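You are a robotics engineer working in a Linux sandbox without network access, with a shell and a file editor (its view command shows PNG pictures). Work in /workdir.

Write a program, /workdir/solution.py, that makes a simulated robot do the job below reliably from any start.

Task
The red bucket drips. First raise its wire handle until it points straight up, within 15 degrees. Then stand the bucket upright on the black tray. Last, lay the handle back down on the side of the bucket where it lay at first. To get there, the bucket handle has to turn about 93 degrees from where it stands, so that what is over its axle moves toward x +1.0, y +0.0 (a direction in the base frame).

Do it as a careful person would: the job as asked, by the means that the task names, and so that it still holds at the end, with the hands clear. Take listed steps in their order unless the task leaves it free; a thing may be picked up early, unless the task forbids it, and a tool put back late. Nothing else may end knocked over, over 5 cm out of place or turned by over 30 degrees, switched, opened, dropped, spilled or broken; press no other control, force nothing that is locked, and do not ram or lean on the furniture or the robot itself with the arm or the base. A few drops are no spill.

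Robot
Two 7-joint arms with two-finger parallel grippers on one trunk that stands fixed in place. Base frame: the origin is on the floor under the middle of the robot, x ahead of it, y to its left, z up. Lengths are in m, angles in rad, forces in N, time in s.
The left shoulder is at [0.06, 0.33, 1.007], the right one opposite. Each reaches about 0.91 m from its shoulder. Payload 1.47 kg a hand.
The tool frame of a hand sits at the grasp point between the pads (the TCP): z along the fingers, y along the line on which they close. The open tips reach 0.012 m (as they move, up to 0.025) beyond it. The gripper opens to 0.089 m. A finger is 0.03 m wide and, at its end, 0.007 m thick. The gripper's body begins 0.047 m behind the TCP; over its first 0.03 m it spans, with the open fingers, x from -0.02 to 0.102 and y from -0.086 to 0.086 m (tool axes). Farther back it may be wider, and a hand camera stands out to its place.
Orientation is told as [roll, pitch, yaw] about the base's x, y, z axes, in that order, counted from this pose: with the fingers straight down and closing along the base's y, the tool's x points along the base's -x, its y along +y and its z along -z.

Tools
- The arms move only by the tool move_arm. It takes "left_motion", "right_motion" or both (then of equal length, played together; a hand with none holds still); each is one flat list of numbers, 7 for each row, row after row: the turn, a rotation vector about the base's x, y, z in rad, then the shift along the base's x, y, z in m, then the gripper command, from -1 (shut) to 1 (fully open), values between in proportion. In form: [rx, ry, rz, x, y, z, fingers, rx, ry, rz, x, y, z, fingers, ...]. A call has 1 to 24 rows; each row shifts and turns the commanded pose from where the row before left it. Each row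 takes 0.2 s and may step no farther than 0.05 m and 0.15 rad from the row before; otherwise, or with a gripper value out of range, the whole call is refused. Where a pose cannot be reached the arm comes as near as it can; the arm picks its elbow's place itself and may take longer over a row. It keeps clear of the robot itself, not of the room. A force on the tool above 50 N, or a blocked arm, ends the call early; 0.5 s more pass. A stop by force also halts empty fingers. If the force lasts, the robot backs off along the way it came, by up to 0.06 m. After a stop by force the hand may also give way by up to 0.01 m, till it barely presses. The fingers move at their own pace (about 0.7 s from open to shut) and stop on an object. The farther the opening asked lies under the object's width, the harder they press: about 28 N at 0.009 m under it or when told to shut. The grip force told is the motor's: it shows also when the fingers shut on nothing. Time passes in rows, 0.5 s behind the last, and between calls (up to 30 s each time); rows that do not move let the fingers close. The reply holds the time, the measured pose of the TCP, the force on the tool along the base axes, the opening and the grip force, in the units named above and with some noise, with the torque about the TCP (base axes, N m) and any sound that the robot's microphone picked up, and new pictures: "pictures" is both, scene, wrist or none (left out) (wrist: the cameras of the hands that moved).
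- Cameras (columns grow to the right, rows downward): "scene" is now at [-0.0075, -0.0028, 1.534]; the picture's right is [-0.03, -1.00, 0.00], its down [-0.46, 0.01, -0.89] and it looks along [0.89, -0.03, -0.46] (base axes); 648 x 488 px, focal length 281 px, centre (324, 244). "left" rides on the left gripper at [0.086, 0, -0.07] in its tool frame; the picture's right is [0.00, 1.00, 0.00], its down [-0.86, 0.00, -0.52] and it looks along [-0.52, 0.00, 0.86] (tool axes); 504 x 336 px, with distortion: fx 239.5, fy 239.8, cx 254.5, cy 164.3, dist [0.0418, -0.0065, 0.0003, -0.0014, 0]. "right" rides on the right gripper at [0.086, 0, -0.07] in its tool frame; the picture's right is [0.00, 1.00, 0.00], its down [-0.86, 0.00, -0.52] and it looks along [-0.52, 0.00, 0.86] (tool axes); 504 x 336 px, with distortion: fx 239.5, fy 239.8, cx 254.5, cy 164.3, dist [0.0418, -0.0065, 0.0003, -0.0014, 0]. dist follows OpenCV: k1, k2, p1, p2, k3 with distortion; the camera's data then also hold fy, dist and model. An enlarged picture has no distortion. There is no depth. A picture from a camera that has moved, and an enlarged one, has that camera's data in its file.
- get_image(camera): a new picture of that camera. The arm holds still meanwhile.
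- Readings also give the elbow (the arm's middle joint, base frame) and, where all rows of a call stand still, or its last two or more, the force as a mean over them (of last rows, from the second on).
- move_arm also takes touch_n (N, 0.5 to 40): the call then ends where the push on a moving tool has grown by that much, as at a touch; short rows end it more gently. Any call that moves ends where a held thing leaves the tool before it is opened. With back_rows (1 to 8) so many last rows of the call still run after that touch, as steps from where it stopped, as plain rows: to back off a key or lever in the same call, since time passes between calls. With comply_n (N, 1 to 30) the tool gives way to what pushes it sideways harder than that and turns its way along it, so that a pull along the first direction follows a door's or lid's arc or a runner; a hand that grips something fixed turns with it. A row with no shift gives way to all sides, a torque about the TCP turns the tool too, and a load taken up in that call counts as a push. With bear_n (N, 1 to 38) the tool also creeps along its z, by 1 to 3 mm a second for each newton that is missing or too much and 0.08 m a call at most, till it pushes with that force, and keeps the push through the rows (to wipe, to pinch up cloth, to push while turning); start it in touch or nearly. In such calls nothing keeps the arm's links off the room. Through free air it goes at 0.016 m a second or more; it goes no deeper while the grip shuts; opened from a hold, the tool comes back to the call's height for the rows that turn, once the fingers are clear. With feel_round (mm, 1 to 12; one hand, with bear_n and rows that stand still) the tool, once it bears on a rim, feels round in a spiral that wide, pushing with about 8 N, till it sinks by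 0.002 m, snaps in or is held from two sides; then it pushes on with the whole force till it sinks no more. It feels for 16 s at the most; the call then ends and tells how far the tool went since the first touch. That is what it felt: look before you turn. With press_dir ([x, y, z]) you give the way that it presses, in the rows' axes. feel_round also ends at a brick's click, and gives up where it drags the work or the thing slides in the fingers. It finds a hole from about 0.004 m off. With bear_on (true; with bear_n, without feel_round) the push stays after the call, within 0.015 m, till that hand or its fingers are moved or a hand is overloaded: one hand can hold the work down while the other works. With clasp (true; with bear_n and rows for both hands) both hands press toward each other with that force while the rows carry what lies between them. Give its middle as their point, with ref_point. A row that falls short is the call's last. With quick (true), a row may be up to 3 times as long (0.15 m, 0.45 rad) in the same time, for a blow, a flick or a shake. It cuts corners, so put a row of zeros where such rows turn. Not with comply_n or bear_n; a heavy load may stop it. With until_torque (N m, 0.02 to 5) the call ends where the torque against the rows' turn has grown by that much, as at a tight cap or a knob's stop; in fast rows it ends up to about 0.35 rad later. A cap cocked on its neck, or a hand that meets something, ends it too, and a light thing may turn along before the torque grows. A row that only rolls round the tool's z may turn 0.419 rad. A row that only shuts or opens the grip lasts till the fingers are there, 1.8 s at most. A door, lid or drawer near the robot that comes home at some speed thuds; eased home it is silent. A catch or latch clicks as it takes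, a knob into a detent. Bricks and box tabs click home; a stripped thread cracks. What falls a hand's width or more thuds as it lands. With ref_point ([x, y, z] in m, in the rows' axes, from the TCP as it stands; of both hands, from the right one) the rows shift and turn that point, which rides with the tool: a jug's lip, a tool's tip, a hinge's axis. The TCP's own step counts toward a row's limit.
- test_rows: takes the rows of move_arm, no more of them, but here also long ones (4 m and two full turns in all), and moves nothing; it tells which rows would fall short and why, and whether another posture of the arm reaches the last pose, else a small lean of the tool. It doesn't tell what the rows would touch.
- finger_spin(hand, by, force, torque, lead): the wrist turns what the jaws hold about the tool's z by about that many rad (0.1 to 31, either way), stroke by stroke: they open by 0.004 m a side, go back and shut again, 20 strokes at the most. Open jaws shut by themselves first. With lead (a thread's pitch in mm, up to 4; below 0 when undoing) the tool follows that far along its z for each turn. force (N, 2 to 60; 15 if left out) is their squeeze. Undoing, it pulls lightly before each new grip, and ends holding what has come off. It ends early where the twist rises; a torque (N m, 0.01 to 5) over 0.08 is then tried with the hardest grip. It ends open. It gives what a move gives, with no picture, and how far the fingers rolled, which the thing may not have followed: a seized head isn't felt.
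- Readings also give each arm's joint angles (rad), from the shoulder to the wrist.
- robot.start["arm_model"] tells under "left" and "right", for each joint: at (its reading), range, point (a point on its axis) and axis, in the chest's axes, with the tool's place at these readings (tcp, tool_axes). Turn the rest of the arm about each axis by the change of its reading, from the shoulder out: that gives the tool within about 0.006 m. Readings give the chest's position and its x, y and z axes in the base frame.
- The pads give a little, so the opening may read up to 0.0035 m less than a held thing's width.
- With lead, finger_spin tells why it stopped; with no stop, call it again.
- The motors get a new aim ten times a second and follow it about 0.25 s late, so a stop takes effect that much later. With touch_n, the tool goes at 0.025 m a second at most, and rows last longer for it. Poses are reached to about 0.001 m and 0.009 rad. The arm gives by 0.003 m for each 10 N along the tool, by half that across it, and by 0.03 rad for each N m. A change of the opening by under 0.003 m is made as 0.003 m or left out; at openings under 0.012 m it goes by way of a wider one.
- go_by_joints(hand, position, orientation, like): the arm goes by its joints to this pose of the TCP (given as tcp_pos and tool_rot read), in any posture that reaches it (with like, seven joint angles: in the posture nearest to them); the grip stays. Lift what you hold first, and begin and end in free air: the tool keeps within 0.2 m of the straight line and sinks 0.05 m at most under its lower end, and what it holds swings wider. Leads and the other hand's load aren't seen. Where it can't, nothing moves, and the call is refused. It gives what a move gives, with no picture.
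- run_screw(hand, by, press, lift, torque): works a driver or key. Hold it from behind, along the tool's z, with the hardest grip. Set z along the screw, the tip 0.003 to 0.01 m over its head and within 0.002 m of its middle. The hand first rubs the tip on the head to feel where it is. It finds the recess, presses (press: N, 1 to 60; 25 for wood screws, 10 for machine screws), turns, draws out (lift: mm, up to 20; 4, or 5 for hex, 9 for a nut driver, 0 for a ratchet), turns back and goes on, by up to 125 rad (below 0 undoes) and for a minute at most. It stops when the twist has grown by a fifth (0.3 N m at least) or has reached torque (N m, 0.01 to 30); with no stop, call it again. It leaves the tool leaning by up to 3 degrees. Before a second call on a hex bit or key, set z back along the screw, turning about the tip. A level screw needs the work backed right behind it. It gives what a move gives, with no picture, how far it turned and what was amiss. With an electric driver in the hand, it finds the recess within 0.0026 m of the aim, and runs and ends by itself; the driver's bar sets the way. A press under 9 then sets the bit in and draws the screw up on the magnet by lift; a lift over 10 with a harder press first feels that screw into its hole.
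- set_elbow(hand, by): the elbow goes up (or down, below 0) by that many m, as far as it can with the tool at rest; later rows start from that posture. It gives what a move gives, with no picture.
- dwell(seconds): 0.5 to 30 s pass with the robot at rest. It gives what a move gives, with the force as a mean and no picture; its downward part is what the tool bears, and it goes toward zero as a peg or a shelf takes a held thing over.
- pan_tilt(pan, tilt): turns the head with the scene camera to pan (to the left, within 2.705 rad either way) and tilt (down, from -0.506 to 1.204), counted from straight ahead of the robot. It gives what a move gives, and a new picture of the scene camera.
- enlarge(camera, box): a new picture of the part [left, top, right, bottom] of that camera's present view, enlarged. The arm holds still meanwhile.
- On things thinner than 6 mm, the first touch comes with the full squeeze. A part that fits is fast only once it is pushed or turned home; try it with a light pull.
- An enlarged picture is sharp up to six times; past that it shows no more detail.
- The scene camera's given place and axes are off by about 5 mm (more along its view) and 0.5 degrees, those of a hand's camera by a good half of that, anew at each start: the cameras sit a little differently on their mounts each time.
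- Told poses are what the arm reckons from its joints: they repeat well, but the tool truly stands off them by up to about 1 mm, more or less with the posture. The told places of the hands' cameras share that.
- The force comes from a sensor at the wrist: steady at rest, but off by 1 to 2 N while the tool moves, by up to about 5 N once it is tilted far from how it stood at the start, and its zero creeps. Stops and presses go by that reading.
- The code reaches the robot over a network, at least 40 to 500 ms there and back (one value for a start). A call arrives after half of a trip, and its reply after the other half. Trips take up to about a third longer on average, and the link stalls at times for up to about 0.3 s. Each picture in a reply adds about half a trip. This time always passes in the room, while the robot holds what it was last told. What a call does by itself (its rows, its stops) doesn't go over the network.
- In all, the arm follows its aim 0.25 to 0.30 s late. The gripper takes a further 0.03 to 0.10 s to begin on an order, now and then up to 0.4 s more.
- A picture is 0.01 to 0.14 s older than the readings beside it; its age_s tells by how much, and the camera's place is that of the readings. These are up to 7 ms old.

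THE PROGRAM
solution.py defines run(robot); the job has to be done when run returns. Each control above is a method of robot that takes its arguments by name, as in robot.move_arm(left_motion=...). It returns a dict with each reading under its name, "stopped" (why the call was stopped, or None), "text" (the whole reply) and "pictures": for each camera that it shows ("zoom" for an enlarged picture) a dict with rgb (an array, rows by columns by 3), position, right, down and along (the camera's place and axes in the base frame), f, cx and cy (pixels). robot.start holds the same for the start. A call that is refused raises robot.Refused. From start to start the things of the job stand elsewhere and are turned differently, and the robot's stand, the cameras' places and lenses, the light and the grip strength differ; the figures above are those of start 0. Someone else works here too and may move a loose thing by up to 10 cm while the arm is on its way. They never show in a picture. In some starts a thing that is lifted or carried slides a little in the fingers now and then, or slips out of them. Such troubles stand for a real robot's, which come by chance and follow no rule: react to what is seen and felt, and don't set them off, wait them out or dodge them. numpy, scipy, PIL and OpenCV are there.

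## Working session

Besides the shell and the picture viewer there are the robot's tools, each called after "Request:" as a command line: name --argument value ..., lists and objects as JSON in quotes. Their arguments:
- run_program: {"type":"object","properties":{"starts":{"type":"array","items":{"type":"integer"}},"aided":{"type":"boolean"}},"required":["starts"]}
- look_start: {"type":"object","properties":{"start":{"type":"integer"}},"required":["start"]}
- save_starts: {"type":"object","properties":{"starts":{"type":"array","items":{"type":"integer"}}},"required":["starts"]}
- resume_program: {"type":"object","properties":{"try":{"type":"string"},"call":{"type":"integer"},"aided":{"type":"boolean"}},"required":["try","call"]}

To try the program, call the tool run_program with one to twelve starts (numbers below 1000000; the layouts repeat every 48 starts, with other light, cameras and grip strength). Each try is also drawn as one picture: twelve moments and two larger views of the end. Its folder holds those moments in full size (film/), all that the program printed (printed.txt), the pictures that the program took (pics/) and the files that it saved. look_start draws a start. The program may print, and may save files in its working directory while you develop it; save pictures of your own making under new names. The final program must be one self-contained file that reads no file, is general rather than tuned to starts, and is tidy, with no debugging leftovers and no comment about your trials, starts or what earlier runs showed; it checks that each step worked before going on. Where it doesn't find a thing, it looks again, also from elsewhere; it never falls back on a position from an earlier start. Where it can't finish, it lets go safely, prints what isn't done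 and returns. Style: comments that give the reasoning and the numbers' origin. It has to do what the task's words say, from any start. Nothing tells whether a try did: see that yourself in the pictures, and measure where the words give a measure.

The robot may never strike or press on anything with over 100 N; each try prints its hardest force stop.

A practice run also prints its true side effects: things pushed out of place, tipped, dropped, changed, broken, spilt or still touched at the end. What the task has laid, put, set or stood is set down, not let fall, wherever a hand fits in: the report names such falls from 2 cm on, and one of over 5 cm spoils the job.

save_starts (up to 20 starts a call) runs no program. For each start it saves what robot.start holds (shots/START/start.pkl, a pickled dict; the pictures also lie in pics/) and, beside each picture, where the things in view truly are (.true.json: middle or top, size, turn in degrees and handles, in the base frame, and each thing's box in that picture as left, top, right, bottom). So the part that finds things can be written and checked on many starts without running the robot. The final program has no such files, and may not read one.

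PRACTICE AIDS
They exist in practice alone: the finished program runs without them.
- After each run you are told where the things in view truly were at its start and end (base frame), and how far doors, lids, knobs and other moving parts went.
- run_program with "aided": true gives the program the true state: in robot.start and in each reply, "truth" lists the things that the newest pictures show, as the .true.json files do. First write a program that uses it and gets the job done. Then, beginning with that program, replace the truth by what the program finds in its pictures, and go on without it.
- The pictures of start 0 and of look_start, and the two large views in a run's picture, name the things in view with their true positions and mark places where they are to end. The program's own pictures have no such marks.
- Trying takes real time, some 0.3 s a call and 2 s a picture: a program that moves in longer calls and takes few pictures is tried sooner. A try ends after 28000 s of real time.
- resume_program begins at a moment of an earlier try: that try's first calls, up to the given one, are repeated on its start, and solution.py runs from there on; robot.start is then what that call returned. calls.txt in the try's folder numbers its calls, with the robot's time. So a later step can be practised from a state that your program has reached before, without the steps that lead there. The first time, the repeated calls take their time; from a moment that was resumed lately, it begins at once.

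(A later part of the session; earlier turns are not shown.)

View /workdir/runs/033_start3000/film.png

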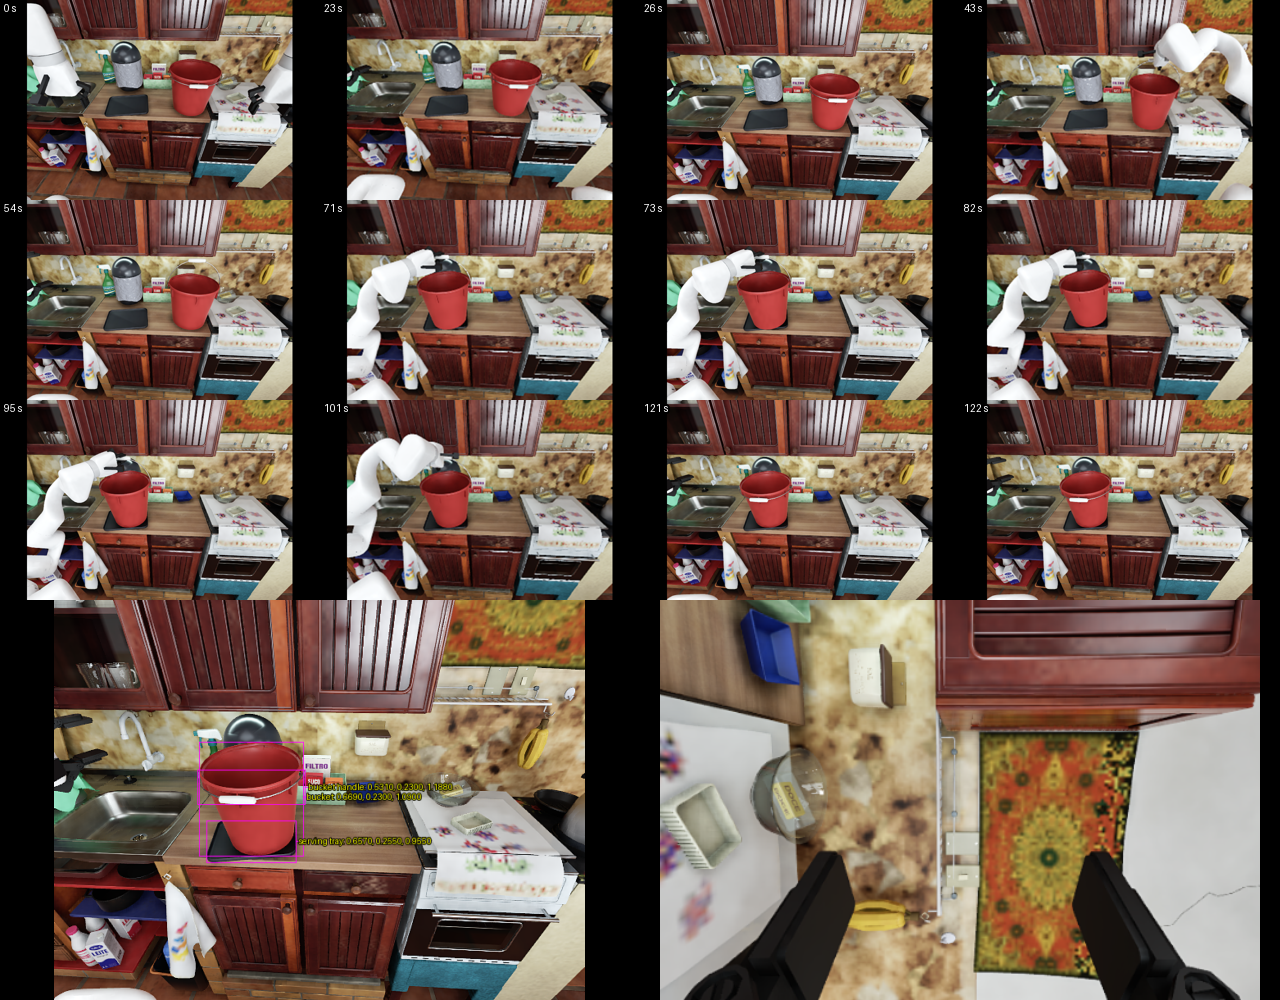

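Request:
run_program --starts '[3012,3013,3017,3019,3021,3024,3026,3028,3034,3041,3043,3044]'

```text
start 3012: the program ran to its end; ended at 188 s after 143 calls; force stops 0; side effects: none; picture: runs/034_start3012/film.png
truly, at the start (base frame, m): bucket handle middle [0.554, -0.199, 1.186], turned to 93.0 degrees (shut 93.0, open -93.0); bucket middle [0.687, -0.204, 1.08], turned -92.0 degrees; serving tray middle [0.709, 0.115, 0.955], turned -90.0 degrees; igniter button middle [0.545, -0.362, 0.887], slid to -0.0 (shut 0.0, open 0.004); flowered tea towel loop middle [0.551, 0.47, 0.868], turned -90.0 degrees
truly, at the end (base frame, m): bucket handle middle [0.574, 0.111, 1.2], turned to 93.0 degrees (shut 93.0, open -93.0); bucket middle [0.707, 0.106, 1.094], turned -92.0 degrees; serving tray middle [0.709, 0.115, 0.955], turned -90.0 degrees
truly, parts that move: bucket handle turns from 93 (shut) to -93 (open) degrees: 93 at the start, 1.7 to 93 on the way, 93 at the end; igniter button slides from 0 (shut) to 4 (open) mm: -0 at the start, -0 to -0 on the way, -0 at the end; fifth wall cupboard door turns from 0 (shut) to 100 (open) degrees: 0 at the start, 0 to 0 on the way, 0 at the end; right counter drawer slides from 0 (shut) to 328 (open) mm: 0 at the start, 0 to 0 on the way, 0 at the end; salt box lid turns from 0 (shut) to 85 (open) degrees: -0 at the start, -0 to -0 on the way, -0 at the end; counter bin lid turns from 0 (shut) to 80 (open) degrees: -0 at the start, -0 to -0 on the way, -0 at the end; fourth wall cupboard door turns from 0 (shut) to 100 (open) degrees: 0 at the start, 0 to 0 on the way, 0 at the end; left counter drawer slides from 0 (shut) to 328 (open) mm: 0 at the start, 0 to 0 on the way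, 0 at the end
The handle is at 93 degrees; the bucket leans by 1 and is off the tray.
The handle is at 2 degrees; the bucket leans by 1 and is off the tray.
The handle is at 3 degrees; the bucket leans by 1 and is off the tray.
The bucket stands on the tray.
The handle is at 93 degrees; the bucket leans by 1 and is on the tray.
Done.

start 3013: the program ran to its end; ended at 150 s after 95 calls; force stops 0; side effects: none; picture: runs/034_start3013/film.png
truly, at the start (base frame, m): bucket handle middle [0.447, -0.1, 1.186], turned to 93.0 degrees (shut 93.0, open -93.0); bucket middle [0.58, -0.1, 1.08], turned -90.0 degrees; serving tray middle [0.585, 0.251, 0.955], turned -92.0 degrees; igniter button middle [0.445, -0.262, 0.887], slid to -0.0 (shut 0.0, open 0.004); butter dish middle [0.625, -0.415, 0.989], turned -65.0 degrees; bicycle tea towel middle [0.594, -0.44, 0.961], its own corners [[0.437, -0.262, 0.869], [0.437, -0.619, 0.867], [0.803, -0.615, 0.977], [0.805, -0.259, 0.977]], 85% lying open; counter bin lid middle [0.757, 0.345, 1.238], turned to -0.0 degrees (shut 0.0, open 80.0); cooker lid middle [0.675, -0.446, 0.974], turned to -0.0 degrees (shut 0.0, open 91.0)
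truly, at the end (base frame, m): bucket handle middle [0.449, 0.236, 1.2], turned to 93.0 degrees (shut 93.0, open -93.0); bucket middle [0.581, 0.236, 1.094], turned -90.0 degrees; serving tray middle [0.585, 0.251, 0.955], turned -92.0 degrees; fourth wall cupboard door middle [0.675, 0.345, 1.592], turned to 0.0 degrees (shut 0.0, open 100.0); counter bin lid middle [0.757, 0.345, 1.238], turned to -0.0 degrees (shut 0.0, open 80.0)
truly, parts that move: bucket handle turns from 93 (shut) to -93 (open) degrees: 93 at the start, 1.6 to 93 on the way, 93 at the end; igniter button slides from 0 (shut) to 4 (open) mm: -0 at the start, -0 to -0 on the way, -0 at the end; counter bin lid turns from 0 (shut) to 80 (open) degrees: -0 at the start, -0 to -0 on the way, -0 at the end; cooker lid turns from 0 (shut) to 91 (open) degrees: -0 at the start, -0 to -0 on the way, -0 at the end; fourth wall cupboard door turns from 0 (shut) to 100 (open) degrees: 0 at the start, 0 to 0 on the way, 0 at the end; fifth wall cupboard door turns from 0 (shut) to 100 (open) degrees: 0 at the start, 0 to 0 on the way, 0 at the end; right counter drawer slides from 0 (shut) to 328 (open) mm: 0 at the start, 0 to 0 on the way, 0 at the end; salt box lid turns from 0 (shut) to 85 (open) degrees: -0 at the start, -0 to -0 on the way, -0 at the end
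The handle is at 93 degrees; the bucket leans by 1 and is off the tray.
The handle is at 2 degrees; the bucket leans by 1 and is off the tray.
The bucket stands on the tray.
The handle is at 93 degrees; the bucket leans by 1 and is on the tray.
Done.

start 3017: the program ran to its end; ended at 144 s after 100 calls; force stops 0; side effects: none; picture: runs/034_start3017/film.png
truly, at the start (base frame, m): bucket handle middle [0.547, -0.2, 1.186], turned to 93.0 degrees (shut 93.0, open -93.0); bucket middle [0.68, -0.2, 1.08], turned -90.0 degrees; serving tray middle [0.677, 0.177, 0.955], turned -83.0 degrees; igniter button middle [0.545, -0.362, 0.887], slid to -0.0 (shut 0.0, open 0.004); flowered tea towel loop middle [0.551, 0.47, 0.868], turned -90.0 degrees
truly, at the end (base frame, m): bucket handle middle [0.55, 0.155, 1.2], turned to 93.0 degrees (shut 93.0, open -93.0); bucket middle [0.682, 0.149, 1.094], turned -92.0 degrees; serving tray middle [0.677, 0.177, 0.955], turned -83.0 degrees
truly, parts that move: bucket handle turns from 93 (shut) to -93 (open) degrees: 93 at the start, -2.3 to 93 on the way, 93 at the end; igniter button slides from 0 (shut) to 4 (open) mm: -0 at the start, -0 to -0 on the way, -0 at the end; fifth wall cupboard door turns from 0 (shut) to 100 (open) degrees: 0 at the start, 0 to 0 on the way, 0 at the end; right counter drawer slides from 0 (shut) to 328 (open) mm: 0 at the start, 0 to 0 on the way, 0 at the end; salt box lid turns from 0 (shut) to 85 (open) degrees: -0 at the start, -0 to -0 on the way, -0 at the end; counter bin lid turns from 0 (shut) to 80 (open) degrees: -0 at the start, -0 to -0 on the way, -0 at the end; fourth wall cupboard door turns from 0 (shut) to 100 (open) degrees: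 0 at the start, 0 to 0 on the way, 0 at the end; spray bottle trigger turns from 0 (shut) to 20 (open) degrees: -0 at the start, -0 to -0 on the way, -0 at the end
The handle is at 93 degrees; the bucket leans by 0 and is off the tray.
The handle is at 3 degrees; the bucket leans by 0 and is off the tray.
The bucket stands on the tray.
The handle is at 93 degrees; the bucket leans by 0 and is on the tray.
Done.

start 3019: the program ran to its end; ended at 131 s after 99 calls; force stops 0; side effects: none; picture: runs/034_start3019/film.png
truly, at the start (base frame, m): bucket handle middle [0.547, -0.15, 1.186], turned to 93.0 degrees (shut 93.0, open -93.0); bucket middle [0.68, -0.15, 1.08], turned -90.0 degrees; serving tray middle [0.668, 0.279, 0.955], turned -88.0 degrees; igniter button middle [0.545, -0.312, 0.887], slid to -0.0 (shut 0.0, open 0.004)
truly, at the end (base frame, m): bucket handle middle [0.519, 0.277, 1.203], turned to 93.0 degrees (shut 93.0, open -93.0); bucket middle [0.645, 0.277, 1.09], turned -90.0 degrees; serving tray middle [0.668, 0.279, 0.955], turned -88.0 degrees
truly, parts that move: bucket handle turns from 93 (shut) to -93 (open) degrees: 93 at the start, 0.6 to 93 on the way, 93 at the end; igniter button slides from 0 (shut) to 4 (open) mm: -0 at the start, -0 to -0 on the way, -0 at the end; fifth wall cupboard door turns from 0 (shut) to 100 (open) degrees: 0 at the start, 0 to 0 on the way, 0 at the end; right counter drawer slides from 0 (shut) to 328 (open) mm: 0 at the start, 0 to 0 on the way, 0 at the end; salt box lid turns from 0 (shut) to 85 (open) degrees: -0 at the start, -0 to -0 on the way, -0 at the end; counter bin lid turns from 0 (shut) to 80 (open) degrees: -0 at the start, -0 to -0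 on the way, -0 at the end; fourth wall cupboard door turns from 0 (shut) to 100 (open) degrees: 0 at the start, 0 to 0 on the way, 0 at the end; left counter drawer slides from 0 (shut) to 328 (open) mm: 0 at the start, 0 to 0 on the way, 0 at the end
The handle is at 93 degrees; the bucket leans by 0 and is off the tray.
The handle is at 1 degrees; the bucket leans by 1 and is off the tray.
The bucket stands on the tray.
The handle is at 93 degrees; the bucket leans by 3 and is on the tray.
Done.

start 3021: the program ran to its end; ended at 188 s after 164 calls; force stops 0; side effects: none; picture: runs/034_start3021/film.png
truly, at the start (base frame, m): bucket handle middle [0.497, -0.15, 1.186], turned to 93.0 degrees (shut 93.0, open -93.0); bucket middle [0.63, -0.15, 1.08], turned -90.0 degrees; serving tray middle [0.627, 0.227, 0.955], turned 97.0 degrees; igniter button middle [0.495, -0.312, 0.887], slid to -0.0 (shut 0.0, open 0.004); flowered tea towel loop middle [0.501, 0.52, 0.868], turned -90.0 degrees; bicycle tea towel middle [0.644, -0.49, 0.961], its own corners [[0.487, -0.312, 0.869], [0.487, -0.669, 0.867], [0.853, -0.665, 0.977], [0.855, -0.309, 0.977]], 85% lying open; butter dish middle [0.675, -0.465, 0.989], turned -65.0 degrees
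truly, at the end (base frame, m): bucket handle middle [0.496, 0.201, 1.2], turned to 93.0 degrees (shut 93.0, open -93.0); bucket middle [0.629, 0.201, 1.094], turned -90.0 degrees; serving tray middle [0.627, 0.227, 0.955], turned 97.0 degrees; fourth wall cupboard door middle [0.725, 0.295, 1.592], turned to 0.0 degrees (shut 0.0, open 100.0)
truly, parts that move: bucket handle turns from 93 (shut) to -93 (open) degrees: 93 at the start, 4.3 to 93 on the way, 93 at the end; igniter button slides from 0 (shut) to 4 (open) mm: -0 at the start, -0 to -0 on the way, -0 at the end; fourth wall cupboard door turns from 0 (shut) to 100 (open) degrees: 0 at the start, 0 to 0 on the way, 0 at the end; fifth wall cupboard door turns from 0 (shut) to 100 (open) degrees: 0 at the start, 0 to 0 on the way, 0 at the end; right counter drawer slides from 0 (shut) to 328 (open) mm: 0 at the start, 0 to 0 on the way, 0 at the end; salt box lid turns from 0 (shut) to 85 (open) degrees: -0 at the start, -0 to -0 on the way, -0 at the end; counter bin lid turns from 0 (shut) to 80 (open) degrees: -0 at the start, -0 to -0 on the way, -0 at the end; spray bottle trigger turns from 0 (shut) to 20 (open) degrees: -0 at the start, -0 to -0 on the way, -0 at the end
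The handle is at 93 degrees; the bucket leans by 0 and is off the tray.
The handle is at 5 degrees; the bucket leans by 1 and is off the tray.
Setback: the bucket has not come to stand on the tray.
The handle is at 3 degrees; the bucket leans by 0 and is off the tray.
The bucket stands on the tray.
The handle is at 93 degrees; the bucket leans by 0 and is on the tray.
Done.

start 3024: the program ran to its end; ended at 138 s after 97 calls; force stops 0; side effects: none; picture: runs/034_start3024/film.png
truly, at the start (base frame, m): bucket handle middle [0.511, -0.128, 1.186], turned to 93.0 degrees (shut 93.0, open -93.0); bucket middle [0.644, -0.132, 1.08], turned -92.0 degrees; serving tray middle [0.659, 0.165, 0.955], turned -90.0 degrees; igniter button middle [0.495, -0.312, 0.887], slid to -0.0 (shut 0.0, open 0.004); flowered tea towel loop middle [0.501, 0.52, 0.868], turned -90.0 degrees; bicycle tea towel middle [0.644, -0.49, 0.961], its own corners [[0.487, -0.312, 0.869], [0.487, -0.669, 0.867], [0.853, -0.665, 0.977], [0.855, -0.309, 0.977]], 85% lying open; butter dish middle [0.675, -0.465, 0.989], turned -65.0 degrees
truly, at the end (base frame, m): bucket handle middle [0.525, 0.158, 1.2], turned to 93.0 degrees (shut 93.0, open -93.0); bucket middle [0.657, 0.154, 1.094], turned -92.0 degrees; serving tray middle [0.659, 0.165, 0.955], turned -90.0 degrees; fourth wall cupboard door middle [0.725, 0.295, 1.592], turned to 0.0 degrees (shut 0.0, open 100.0)
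truly, parts that move: bucket handle turns from 93 (shut) to -93 (open) degrees: 93 at the start, 1.2 to 93 on the way, 93 at the end; igniter button slides from 0 (shut) to 4 (open) mm: -0 at the start, -0 to -0 on the way, -0 at the end; fourth wall cupboard door turns from 0 (shut) to 100 (open) degrees: 0 at the start, 0 to 0 on the way, 0 at the end; fifth wall cupboard door turns from 0 (shut) to 100 (open) degrees: 0 at the start, 0 to 0 on the way, 0 at the end; right counter drawer slides from 0 (shut) to 328 (open) mm: 0 at the start, 0 to 0 on the way, 0 at the end; salt box lid turns from 0 (shut) to 85 (open) degrees: -0 at the start, -0 to -0 on the way, -0 at the end; counter bin lid turns from 0 (shut) to 80 (open) degrees: -0 at the start, -0 to -0 on the way, -0 at the end; left counter drawer slides from 0 (shut) to 328 (open) mm: 0 at the start, 0 to 0 on the way, 0 at the end
The handle is at 93 degrees; the bucket leans by 0 and is off the tray.
The handle is at 1 degrees; the bucket leans by 0 and is off the tray.
The bucket stands on the tray.
The handle is at 93 degrees; the bucket leans by 0 and is on the tray.
Done.

start 3026: the program ran to its end; ended at 129 s after 103 calls; force stops 0; side effects: none; picture: runs/034_start3026/film.png
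truly, at the start (base frame, m): bucket handle middle [0.547, -0.15, 1.186], turned to 93.0 degrees (shut 93.0, open -93.0); bucket middle [0.68, -0.15, 1.08], turned -90.0 degrees; serving tray middle [0.665, 0.266, 0.955], turned -105.0 degrees; igniter button middle [0.545, -0.312, 0.887], slid to -0.0 (shut 0.0, open 0.004)
truly, at the end (base frame, m): bucket handle middle [0.526, 0.259, 1.188], turned to 93.0 degrees (shut 93.0, open -93.0); bucket middle [0.664, 0.257, 1.09], turned -90.0 degrees; serving tray middle [0.665, 0.266, 0.955], turned -105.0 degrees
truly, parts that move: bucket handle turns from 93 (shut) to -93 (open) degrees: 93 at the start, 0.1 to 93 on the way, 93 at the end; igniter button slides from 0 (shut) to 4 (open) mm: -0 at the start, -0 to -0 on the way, -0 at the end; fifth wall cupboard door turns from 0 (shut) to 100 (open) degrees: 0 at the start, 0 to 0 on the way, 0 at the end; right counter drawer slides from 0 (shut) to 328 (open) mm: 0 at the start, 0 to 0 on the way, 0 at the end; salt box lid turns from 0 (shut) to 85 (open) degrees: -0 at the start, -0 to -0 on the way, -0 at the end; counter bin lid turns from 0 (shut) to 80 (open) degrees: -0 at the start, -0 to -0 on the way, -0 at the end; fourth wall cupboard door turns from 0 (shut) to 100 (open) degrees: 0 at the start, 0 to 0 on the way, 0 at the end; left counter drawer slides from 0 (shut) to 328 (open) mm: 0 at the start, 0 to 0 on the way, 0 at the end
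The handle is at 93 degrees; the bucket leans by 1 and is off the tray.
The handle is at 5 degrees; the bucket leans by 1 and is off the tray.
The bucket stands on the tray.
The handle is at 93 degrees; the bucket leans by 2 and is on the tray.
Done.

start 3028: the program ran to its end; ended at 142 s after 97 calls; force stops 0; side effects: none; picture: runs/034_start3028/film.png
truly, at the start (base frame, m): bucket handle middle [0.547, -0.1, 1.186], turned to 93.0 degrees (shut 93.0, open -93.0); bucket middle [0.68, -0.1, 1.08], turned -90.0 degrees; serving tray middle [0.66, 0.257, 0.955], turned 101.0 degrees
truly, at the end (base frame, m): bucket handle middle [0.527, 0.259, 1.2], turned to 93.0 degrees (shut 93.0, open -93.0); bucket middle [0.66, 0.259, 1.094], turned -90.0 degrees; serving tray middle [0.66, 0.257, 0.955], turned 101.0 degrees; fourth wall cupboard door middle [0.775, 0.345, 1.592], turned to 0.0 degrees (shut 0.0, open 100.0)
truly, parts that move: bucket handle turns from 93 (shut) to -93 (open) degrees: 93 at the start, 1.4 to 93 on the way, 93 at the end; fourth wall cupboard door turns from 0 (shut) to 100 (open) degrees: 0 at the start, 0 to 0 on the way, 0 at the end; fifth wall cupboard door turns from 0 (shut) to 100 (open) degrees: 0 at the start, 0 to 0 on the way, 0 at the end; igniter button slides from 0 (shut) to 4 (open) mm: -0 at the start, -0 to -0 on the way, -0 at the end; right counter drawer slides from 0 (shut) to 328 (open) mm: 0 at the start, 0 to 0 on the way, 0 at the end; salt box lid turns from 0 (shut) to 85 (open) degrees: -0 at the start, -0 to -0 on the way, -0 at the end; counter bin lid turns from 0 (shut) to 80 (open) degrees: -0 at the start, -0 to -0 on the way, -0 at the end; left counter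 drawer slides from 0 (shut) to 328 (open) mm: 0 at the start, 0 to 0 on the way, 0 at the end
The handle is at 93 degrees; the bucket leans by 1 and is off the tray.
The handle is at 2 degrees; the bucket leans by 1 and is off the tray.
The bucket stands on the tray.
The handle is at 93 degrees; the bucket leans by 1 and is on the tray.
Done.

start 3034: the program ran to its end; ended at 120 s after 91 calls; force stops 0; side effects: none; picture: runs/034_start3034/film.png
truly, at the start (base frame, m): bucket handle middle [0.397, -0.15, 1.186], turned to 93.0 degrees (shut 93.0, open -93.0); bucket middle [0.53, -0.15, 1.08], turned -90.0 degrees; serving tray middle [0.522, 0.161, 0.955], turned 83.0 degrees; igniter button middle [0.395, -0.312, 0.887], slid to -0.0 (shut 0.0, open 0.004); butter dish middle [0.575, -0.465, 0.989], turned -65.0 degrees; bicycle tea towel middle [0.544, -0.49, 0.961], its own corners [[0.387, -0.312, 0.869], [0.387, -0.669, 0.867], [0.753, -0.665, 0.977], [0.755, -0.309, 0.977]], 85% lying open; counter bin lid middle [0.707, 0.295, 1.238], turned to -0.0 degrees (shut 0.0, open 80.0); flowered tea towel loop middle [0.401, 0.52, 0.868], turned -90.0 degrees; cooker lid middle [0.625, -0.496, 0.974], turned to -0.0 degrees (shut 0.0, open 91.0)
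truly, at the end (base frame, m): bucket handle middle [0.386, 0.16, 1.2], turned to 93.0 degrees (shut 93.0, open -93.0); bucket middle [0.518, 0.16, 1.094], turned -90.0 degrees; serving tray middle [0.522, 0.161, 0.955], turned 83.0 degrees; fourth wall cupboard door middle [0.625, 0.295, 1.592], turned to 0.0 degrees (shut 0.0, open 100.0); counter bin lid middle [0.707, 0.295, 1.238], turned to -0.0 degrees (shut 0.0, open 80.0); third wall cupboard door middle [0.626, 0.684, 1.591], turned to 0.0 degrees (shut 0.0, open 100.0); butter dish middle [0.575, -0.465, 0.989], turned -65.0 degrees
truly, parts that move: bucket handle turns from 93 (shut) to -93 (open) degrees: 93 at the start, 1.8 to 93 on the way, 93 at the end; igniter button slides from 0 (shut) to 4 (open) mm: -0 at the start, -0 to -0 on the way, -0 at the end; counter bin lid turns from 0 (shut) to 80 (open) degrees: -0 at the start, -0 to -0 on the way, -0 at the end; cooker lid turns from 0 (shut) to 91 (open) degrees: -0 at the start, -0 to -0 on the way, -0 at the end; fourth wall cupboard door turns from 0 (shut) to 100 (open) degrees: 0 at the start, 0 to 0 on the way, 0 at the end; third wall cupboard door turns from 0 (shut) to 100 (open) degrees: 0 at the start, 0 to 0 on the way, 0 at the end; fifth wall cupboard door turns from 0 (shut) to 100 (open) degrees: 0 at the start, 0 to 0 on the way, 0 at the end; right counter drawer slides from 0 (shut) to 328 (open) mm: 0 at the start, 0 to 0 on the way, 0 at the end
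The handle is at 93 degrees; the bucket leans by 0 and is off the tray.
The handle is at 2 degrees; the bucket leans by 1 and is off the tray.
The bucket stands on the tray.
The handle is at 93 degrees; the bucket leans by 1 and is on the tray.
Done.

start 3041: the program ran to its end; ended at 134 s after 93 calls; force stops 0; side effects: none; picture: runs/034_start3041/film.png
truly, at the start (base frame, m): bucket handle middle [0.496, -0.118, 1.186], turned to 93.0 degrees (shut 93.0, open -93.0); bucket middle [0.626, -0.089, 1.08], turned -77.0 degrees; serving tray middle [0.59, 0.322, 0.955], turned -88.0 degrees; igniter button middle [0.495, -0.312, 0.887], slid to -0.0 (shut 0.0, open 0.004); flowered tea towel loop middle [0.501, 0.52, 0.868], turned -90.0 degrees; bicycle tea towel middle [0.644, -0.49, 0.961], its own corners [[0.487, -0.312, 0.869], [0.487, -0.669, 0.867], [0.853, -0.665, 0.977], [0.855, -0.309, 0.977]], 85% lying open; butter dish middle [0.675, -0.465, 0.989], turned -65.0 degrees
truly, at the end (base frame, m): bucket handle middle [0.464, 0.291, 1.2], turned to 93.0 degrees (shut 93.0, open -93.0); bucket middle [0.593, 0.32, 1.094], turned -77.0 degrees; serving tray middle [0.59, 0.322, 0.955], turned -88.0 degrees; fourth wall cupboard door middle [0.725, 0.295, 1.592], turned to 0.0 degrees (shut 0.0, open 100.0)
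truly, parts that move: bucket handle turns from 93 (shut) to -93 (open) degrees: 93 at the start, 1.2 to 93 on the way, 93 at the end; igniter button slides from 0 (shut) to 4 (open) mm: -0 at the start, -0 to -0 on the way, -0 at the end; fourth wall cupboard door turns from 0 (shut) to 100 (open) degrees: 0 at the start, 0 to 0 on the way, 0 at the end; fifth wall cupboard door turns from 0 (shut) to 100 (open) degrees: 0 at the start, 0 to 0 on the way, 0 at the end; right counter drawer slides from 0 (shut) to 328 (open) mm: 0 at the start, 0 to 0 on the way, 0 at the end; salt box lid turns from 0 (shut) to 85 (open) degrees: -0 at the start, -0 to -0 on the way, -0 at the end; counter bin lid turns from 0 (shut) to 80 (open) degrees: -0 at the start, -0 to -0 on the way, -0 at the end; spray bottle trigger turns from 0 (shut) to 20 (open) degrees: -0 at the start, -0 to -0 on the way, -0 at the end
The handle is at 93 degrees; the bucket leans by 0 and is off the tray.
The handle is at 1 degrees; the bucket leans by 0 and is off the tray.
The bucket stands on the tray.
The handle is at 93 degrees; the bucket leans by 1 and is on the tray.
Done.

start 3043: the program ran to its end; ended at 125 s after 90 calls; force stops 0; side effects: none; picture: runs/034_start3043/film.png
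truly, at the start (base frame, m): bucket handle middle [0.482, -0.156, 1.186], turned to 93.0 degrees (shut 93.0, open -93.0); bucket middle [0.615, -0.158, 1.08], turned -91.0 degrees; serving tray middle [0.659, 0.165, 0.955], turned -90.0 degrees; igniter button middle [0.495, -0.312, 0.887], slid to -0.0 (shut 0.0, open 0.004); flowered tea towel loop middle [0.501, 0.52, 0.868], turned -90.0 degrees; bicycle tea towel middle [0.644, -0.49, 0.961], its own corners [[0.487, -0.312, 0.869], [0.487, -0.669, 0.867], [0.853, -0.665, 0.977], [0.855, -0.309, 0.977]], 85% lying open; butter dish middle [0.675, -0.465, 0.989], turned -65.0 degrees
truly, at the end (base frame, m): bucket handle middle [0.526, 0.163, 1.2], turned to 93.0 degrees (shut 93.0, open -93.0); bucket middle [0.659, 0.161, 1.094], turned -91.0 degrees; serving tray middle [0.659, 0.165, 0.955], turned -90.0 degrees; fourth wall cupboard door middle [0.725, 0.295, 1.592], turned to 0.0 degrees (shut 0.0, open 100.0)
truly, parts that move: bucket handle turns from 93 (shut) to -93 (open) degrees: 93 at the start, 1.7 to 93 on the way, 93 at the end; igniter button slides from 0 (shut) to 4 (open) mm: -0 at the start, -0 to -0 on the way, -0 at the end; fourth wall cupboard door turns from 0 (shut) to 100 (open) degrees: 0 at the start, 0 to 0 on the way, 0 at the end; fifth wall cupboard door turns from 0 (shut) to 100 (open) degrees: 0 at the start, 0 to 0 on the way, 0 at the end; right counter drawer slides from 0 (shut) to 328 (open) mm: 0 at the start, 0 to 0 on the way, 0 at the end; salt box lid turns from 0 (shut) to 85 (open) degrees: -0 at the start, -0 to -0 on the way, -0 at the end; counter bin lid turns from 0 (shut) to 80 (open) degrees: -0 at the start, -0 to -0 on the way, -0 at the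 end; left counter drawer slides from 0 (shut) to 328 (open) mm: 0 at the start, 0 to 0 on the way, 0 at the end
The handle is at 93 degrees; the bucket leans by 1 and is off the tray.
The handle is at 3 degrees; the bucket leans by 1 and is off the tray.
The bucket stands on the tray.
The handle is at 93 degrees; the bucket leans by 1 and is on the tray.
Done.

start 3044: the program ran to its end; ended at 143 s after 96 calls; force stops 0; side effects: none; picture: runs/034_start3044/film.png
truly, at the start (base frame, m): bucket handle middle [0.497, -0.15, 1.186], turned to 93.0 degrees (shut 93.0, open -93.0); bucket middle [0.63, -0.15, 1.08], turned -90.0 degrees; serving tray middle [0.63, 0.308, 0.955], turned -96.0 degrees; igniter button middle [0.495, -0.312, 0.887], slid to -0.0 (shut 0.0, open 0.004); flowered tea towel loop middle [0.501, 0.52, 0.868], turned -90.0 degrees; bicycle tea towel middle [0.644, -0.49, 0.961], its own corners [[0.487, -0.312, 0.869], [0.487, -0.669, 0.867], [0.853, -0.665, 0.977], [0.855, -0.309, 0.977]], 85% lying open; butter dish middle [0.675, -0.465, 0.989], turned -65.0 degrees
truly, at the end (base frame, m): bucket handle middle [0.473, 0.297, 1.204], turned to 93.0 degrees (shut 93.0, open -93.0); bucket middle [0.599, 0.296, 1.091], turned -91.0 degrees; serving tray middle [0.63, 0.308, 0.955], turned -96.0 degrees; fourth wall cupboard door middle [0.725, 0.295, 1.592], turned to 0.0 degrees (shut 0.0, open 100.0)
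truly, parts that move: bucket handle turns from 93 (shut) to -93 (open) degrees: 93 at the start, -3.9 to 93 on the way, 93 at the end; igniter button slides from 0 (shut) to 4 (open) mm: -0 at the start, -0 to -0 on the way, -0 at the end; fourth wall cupboard door turns from 0 (shut) to 100 (open) degrees: 0 at the start, 0 to 0 on the way, 0 at the end; fifth wall cupboard door turns from 0 (shut) to 100 (open) degrees: 0 at the start, 0 to 0 on the way, 0 at the end; right counter drawer slides from 0 (shut) to 328 (open) mm: 0 at the start, 0 to 0 on the way, 0 at the end; salt box lid turns from 0 (shut) to 85 (open) degrees: -0 at the start, -0 to -0 on the way, -0 at the end; counter bin lid turns from 0 (shut) to 80 (open) degrees: -0 at the start, -0 to -0 on the way, -0 at the end; spray bottle trigger turns from 0 (shut) to 20 (open) degrees: -0 at the start, -0 to -0 on the way, -0 at the end
The handle is at 93 degrees; the bucket leans by 0 and is off the tray.
The handle is at 3 degrees; the bucket leans by 1 and is off the tray.
The bucket stands on the tray.
The handle is at 93 degrees; the bucket leans by 3 and is on the tray.
Done.
```

```bash
cd /workdir; md5sum solution.py core.py; wc -l solution.py; ls runs | tail -40; ls runs/*start3021*; cat runs/*start3021*/printed.txt; cat runs/*start3021*/calls.txt | cut -c1-220 | head -150
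```

```text
096c2ca346e4c0815207dfa0033756e0  solution.py
096c2ca346e4c0815207dfa0033756e0  core.py
799 solution.py
025_start2026
025_start2030
026_start2025
026_start2028
026_start2031
026_start2032
027_start2032
028_start2026
028_start2032
028_start2033
029_start2032
030_start2032
031_start2032
032_start2026
032_start2032
032_start2034
033_start3000
033_start3001
033_start3002
033_start3003
033_start3004
033_start3005
033_start3006
033_start3007
033_start3008
033_start3009
033_start3010
033_start3011
034_start3012
034_start3013
034_start3017
034_start3019
034_start3021
034_start3024
034_start3026
034_start3028
034_start3034
034_start3041
034_start3043
034_start3044
calls.txt
film
film.png
pics
printed.txt
solution.py
The handle is at 93 degrees; the bucket leans by 0 and is off the tray.
The handle is at 5 degrees; the bucket leans by 1 and is off the tray.
Setback: the bucket has not come to stand on the tray.
The handle is at 3 degrees; the bucket leans by 0 and is off the tray.
The bucket stands on the tray.
The handle is at 93 degrees; the bucket leans by 0 and is on the tray.
Done.
1 3.4 s move_arm
2 7.6 s go_by_joints
3 11.2 s move_arm
4 12.3 s set_elbow
5 15.3 s move_arm
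6 19.2 s go_by_joints
7 22.6 s move_arm
8 23.7 s set_elbow
9 24.8 s pan_tilt
10 25.0 s get_image
11 25.2 s enlarge
12 25.4 s get_image
13 26.1 s enlarge
14 26.3 s get_image
15 26.6 s enlarge
16 29.4 s move_arm
17 31.5 s move_arm
18 31.6 s get_image
19 32.7 s move_arm
20 32.8 s get_image
21 37.9 s move_arm
22 38.0 s get_image
23 41.4 s move_arm
24 41.5 s get_image
25 42.6 s move_arm
26 43.8 s move_arm
27 45.0 s move_arm
28 46.9 s move_arm
29 47.7 s move_arm
30 49.9 s move_arm
31 51.0 s set_elbow
32 52.1 s pan_tilt
33 52.2 s get_image
34 52.5 s enlarge
35 52.7 s get_image
36 53.3 s enlarge
37 58.6 s move_arm
38 59.9 s set_elbow
39 60.0 s get_image
40 62.7 s move_arm
41 64.7 s move_arm
42 66.5 s move_arm
43 66.6 s get_image
44 71.5 s move_arm
45 72.6 s pan_tilt
46 72.8 s get_image
47 73.0 s enlarge
48 73.2 s get_image
49 73.9 s enlarge
50 76.6 s move_arm
51 77.7 s pan_tilt
52 77.9 s get_image
53 78.1 s enlarge
54 78.3 s get_image
55 79.0 s enlarge
56 81.1 s move_arm
57 82.2 s pan_tilt
58 82.3 s get_image
59 82.6 s enlarge
60 82.8 s get_image
61 83.5 s enlarge
62 84.5 s move_arm
63 85.7 s dwell
64 86.7 s move_arm
65 87.9 s dwell
66 88.7 s move_arm
67 89.9 s dwell
68 90.9 s move_arm
69 92.1 s dwell
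70 92.9 s move_arm
71 94.1 s dwell
72 95.0 s move_arm
73 96.2 s dwell
74 97.0 s move_arm
75 98.2 s dwell
76 99.8 s move_arm
77 101.0 s dwell
78 102.1 s pan_tilt
79 102.2 s get_image
80 102.5 s enlarge
81 102.7 s get_image
82 103.3 s enlarge
83 106.1 s move_arm
84 107.5 s move_arm
85 109.9 s move_arm
86 110.9 s move_arm
87 112.7 s move_arm
88 113.9 s set_elbow
89 115.0 s pan_tilt
90 115.2 s get_image
91 115.4 s enlarge
92 115.7 s get_image
93 116.4 s enlarge
94 119.7 s move_arm
95 119.8 s get_image
96 121.7 s move_arm
97 123.7 s move_arm
98 125.9 s move_arm
99 126.0 s get_image
100 128.5 s move_arm
101 129.6 s pan_tilt
102 129.8 s get_image
103 130.0 s enlarge
104 130.2 s get_image
105 131.0 s enlarge
106 133.3 s move_arm
107 134.4 s pan_tilt
108 134.6 s get_image
109 134.8 s enlarge
110 135.0 s get_image
111 135.8 s enlarge
112 137.9 s move_arm
113 139.0 s pan_tilt
114 139.2 s get_image
115 139.4 s enlarge
116 139.6 s get_image
117 140.3 s enlarge
118 142.4 s move_arm
119 143.6 s pan_tilt
120 143.7 s get_image
121 144.0 s enlarge
122 144.3 s get_image
123 145.0 s enlarge
124 145.9 s move_arm
125 147.1 s dwell
126 148.2 s move_arm
127 149.3 s dwell
128 150.2 s move_arm
129 151.4 s dwell
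130 152.2 s move_arm
131 153.4 s dwell
132 154.2 s move_arm
133 155.4 s dwell
134 156.3 s move_arm
135 157.5 s dwell
136 158.3 s move_arm
137 159.5 s dwell
138 160.3 s move_arm
139 161.5 s dwell
140 162.6 s pan_tilt
141 162.8 s get_image
142 163.0 s enlarge
143 163.2 s get_image
144 163.9 s enlarge
145 164.1 s get_image
146 166.0 s move_arm
147 167.9 s move_arm
148 168.7 s move_arm
149 168.8 s get_image
150 170.9 s move_arm
```

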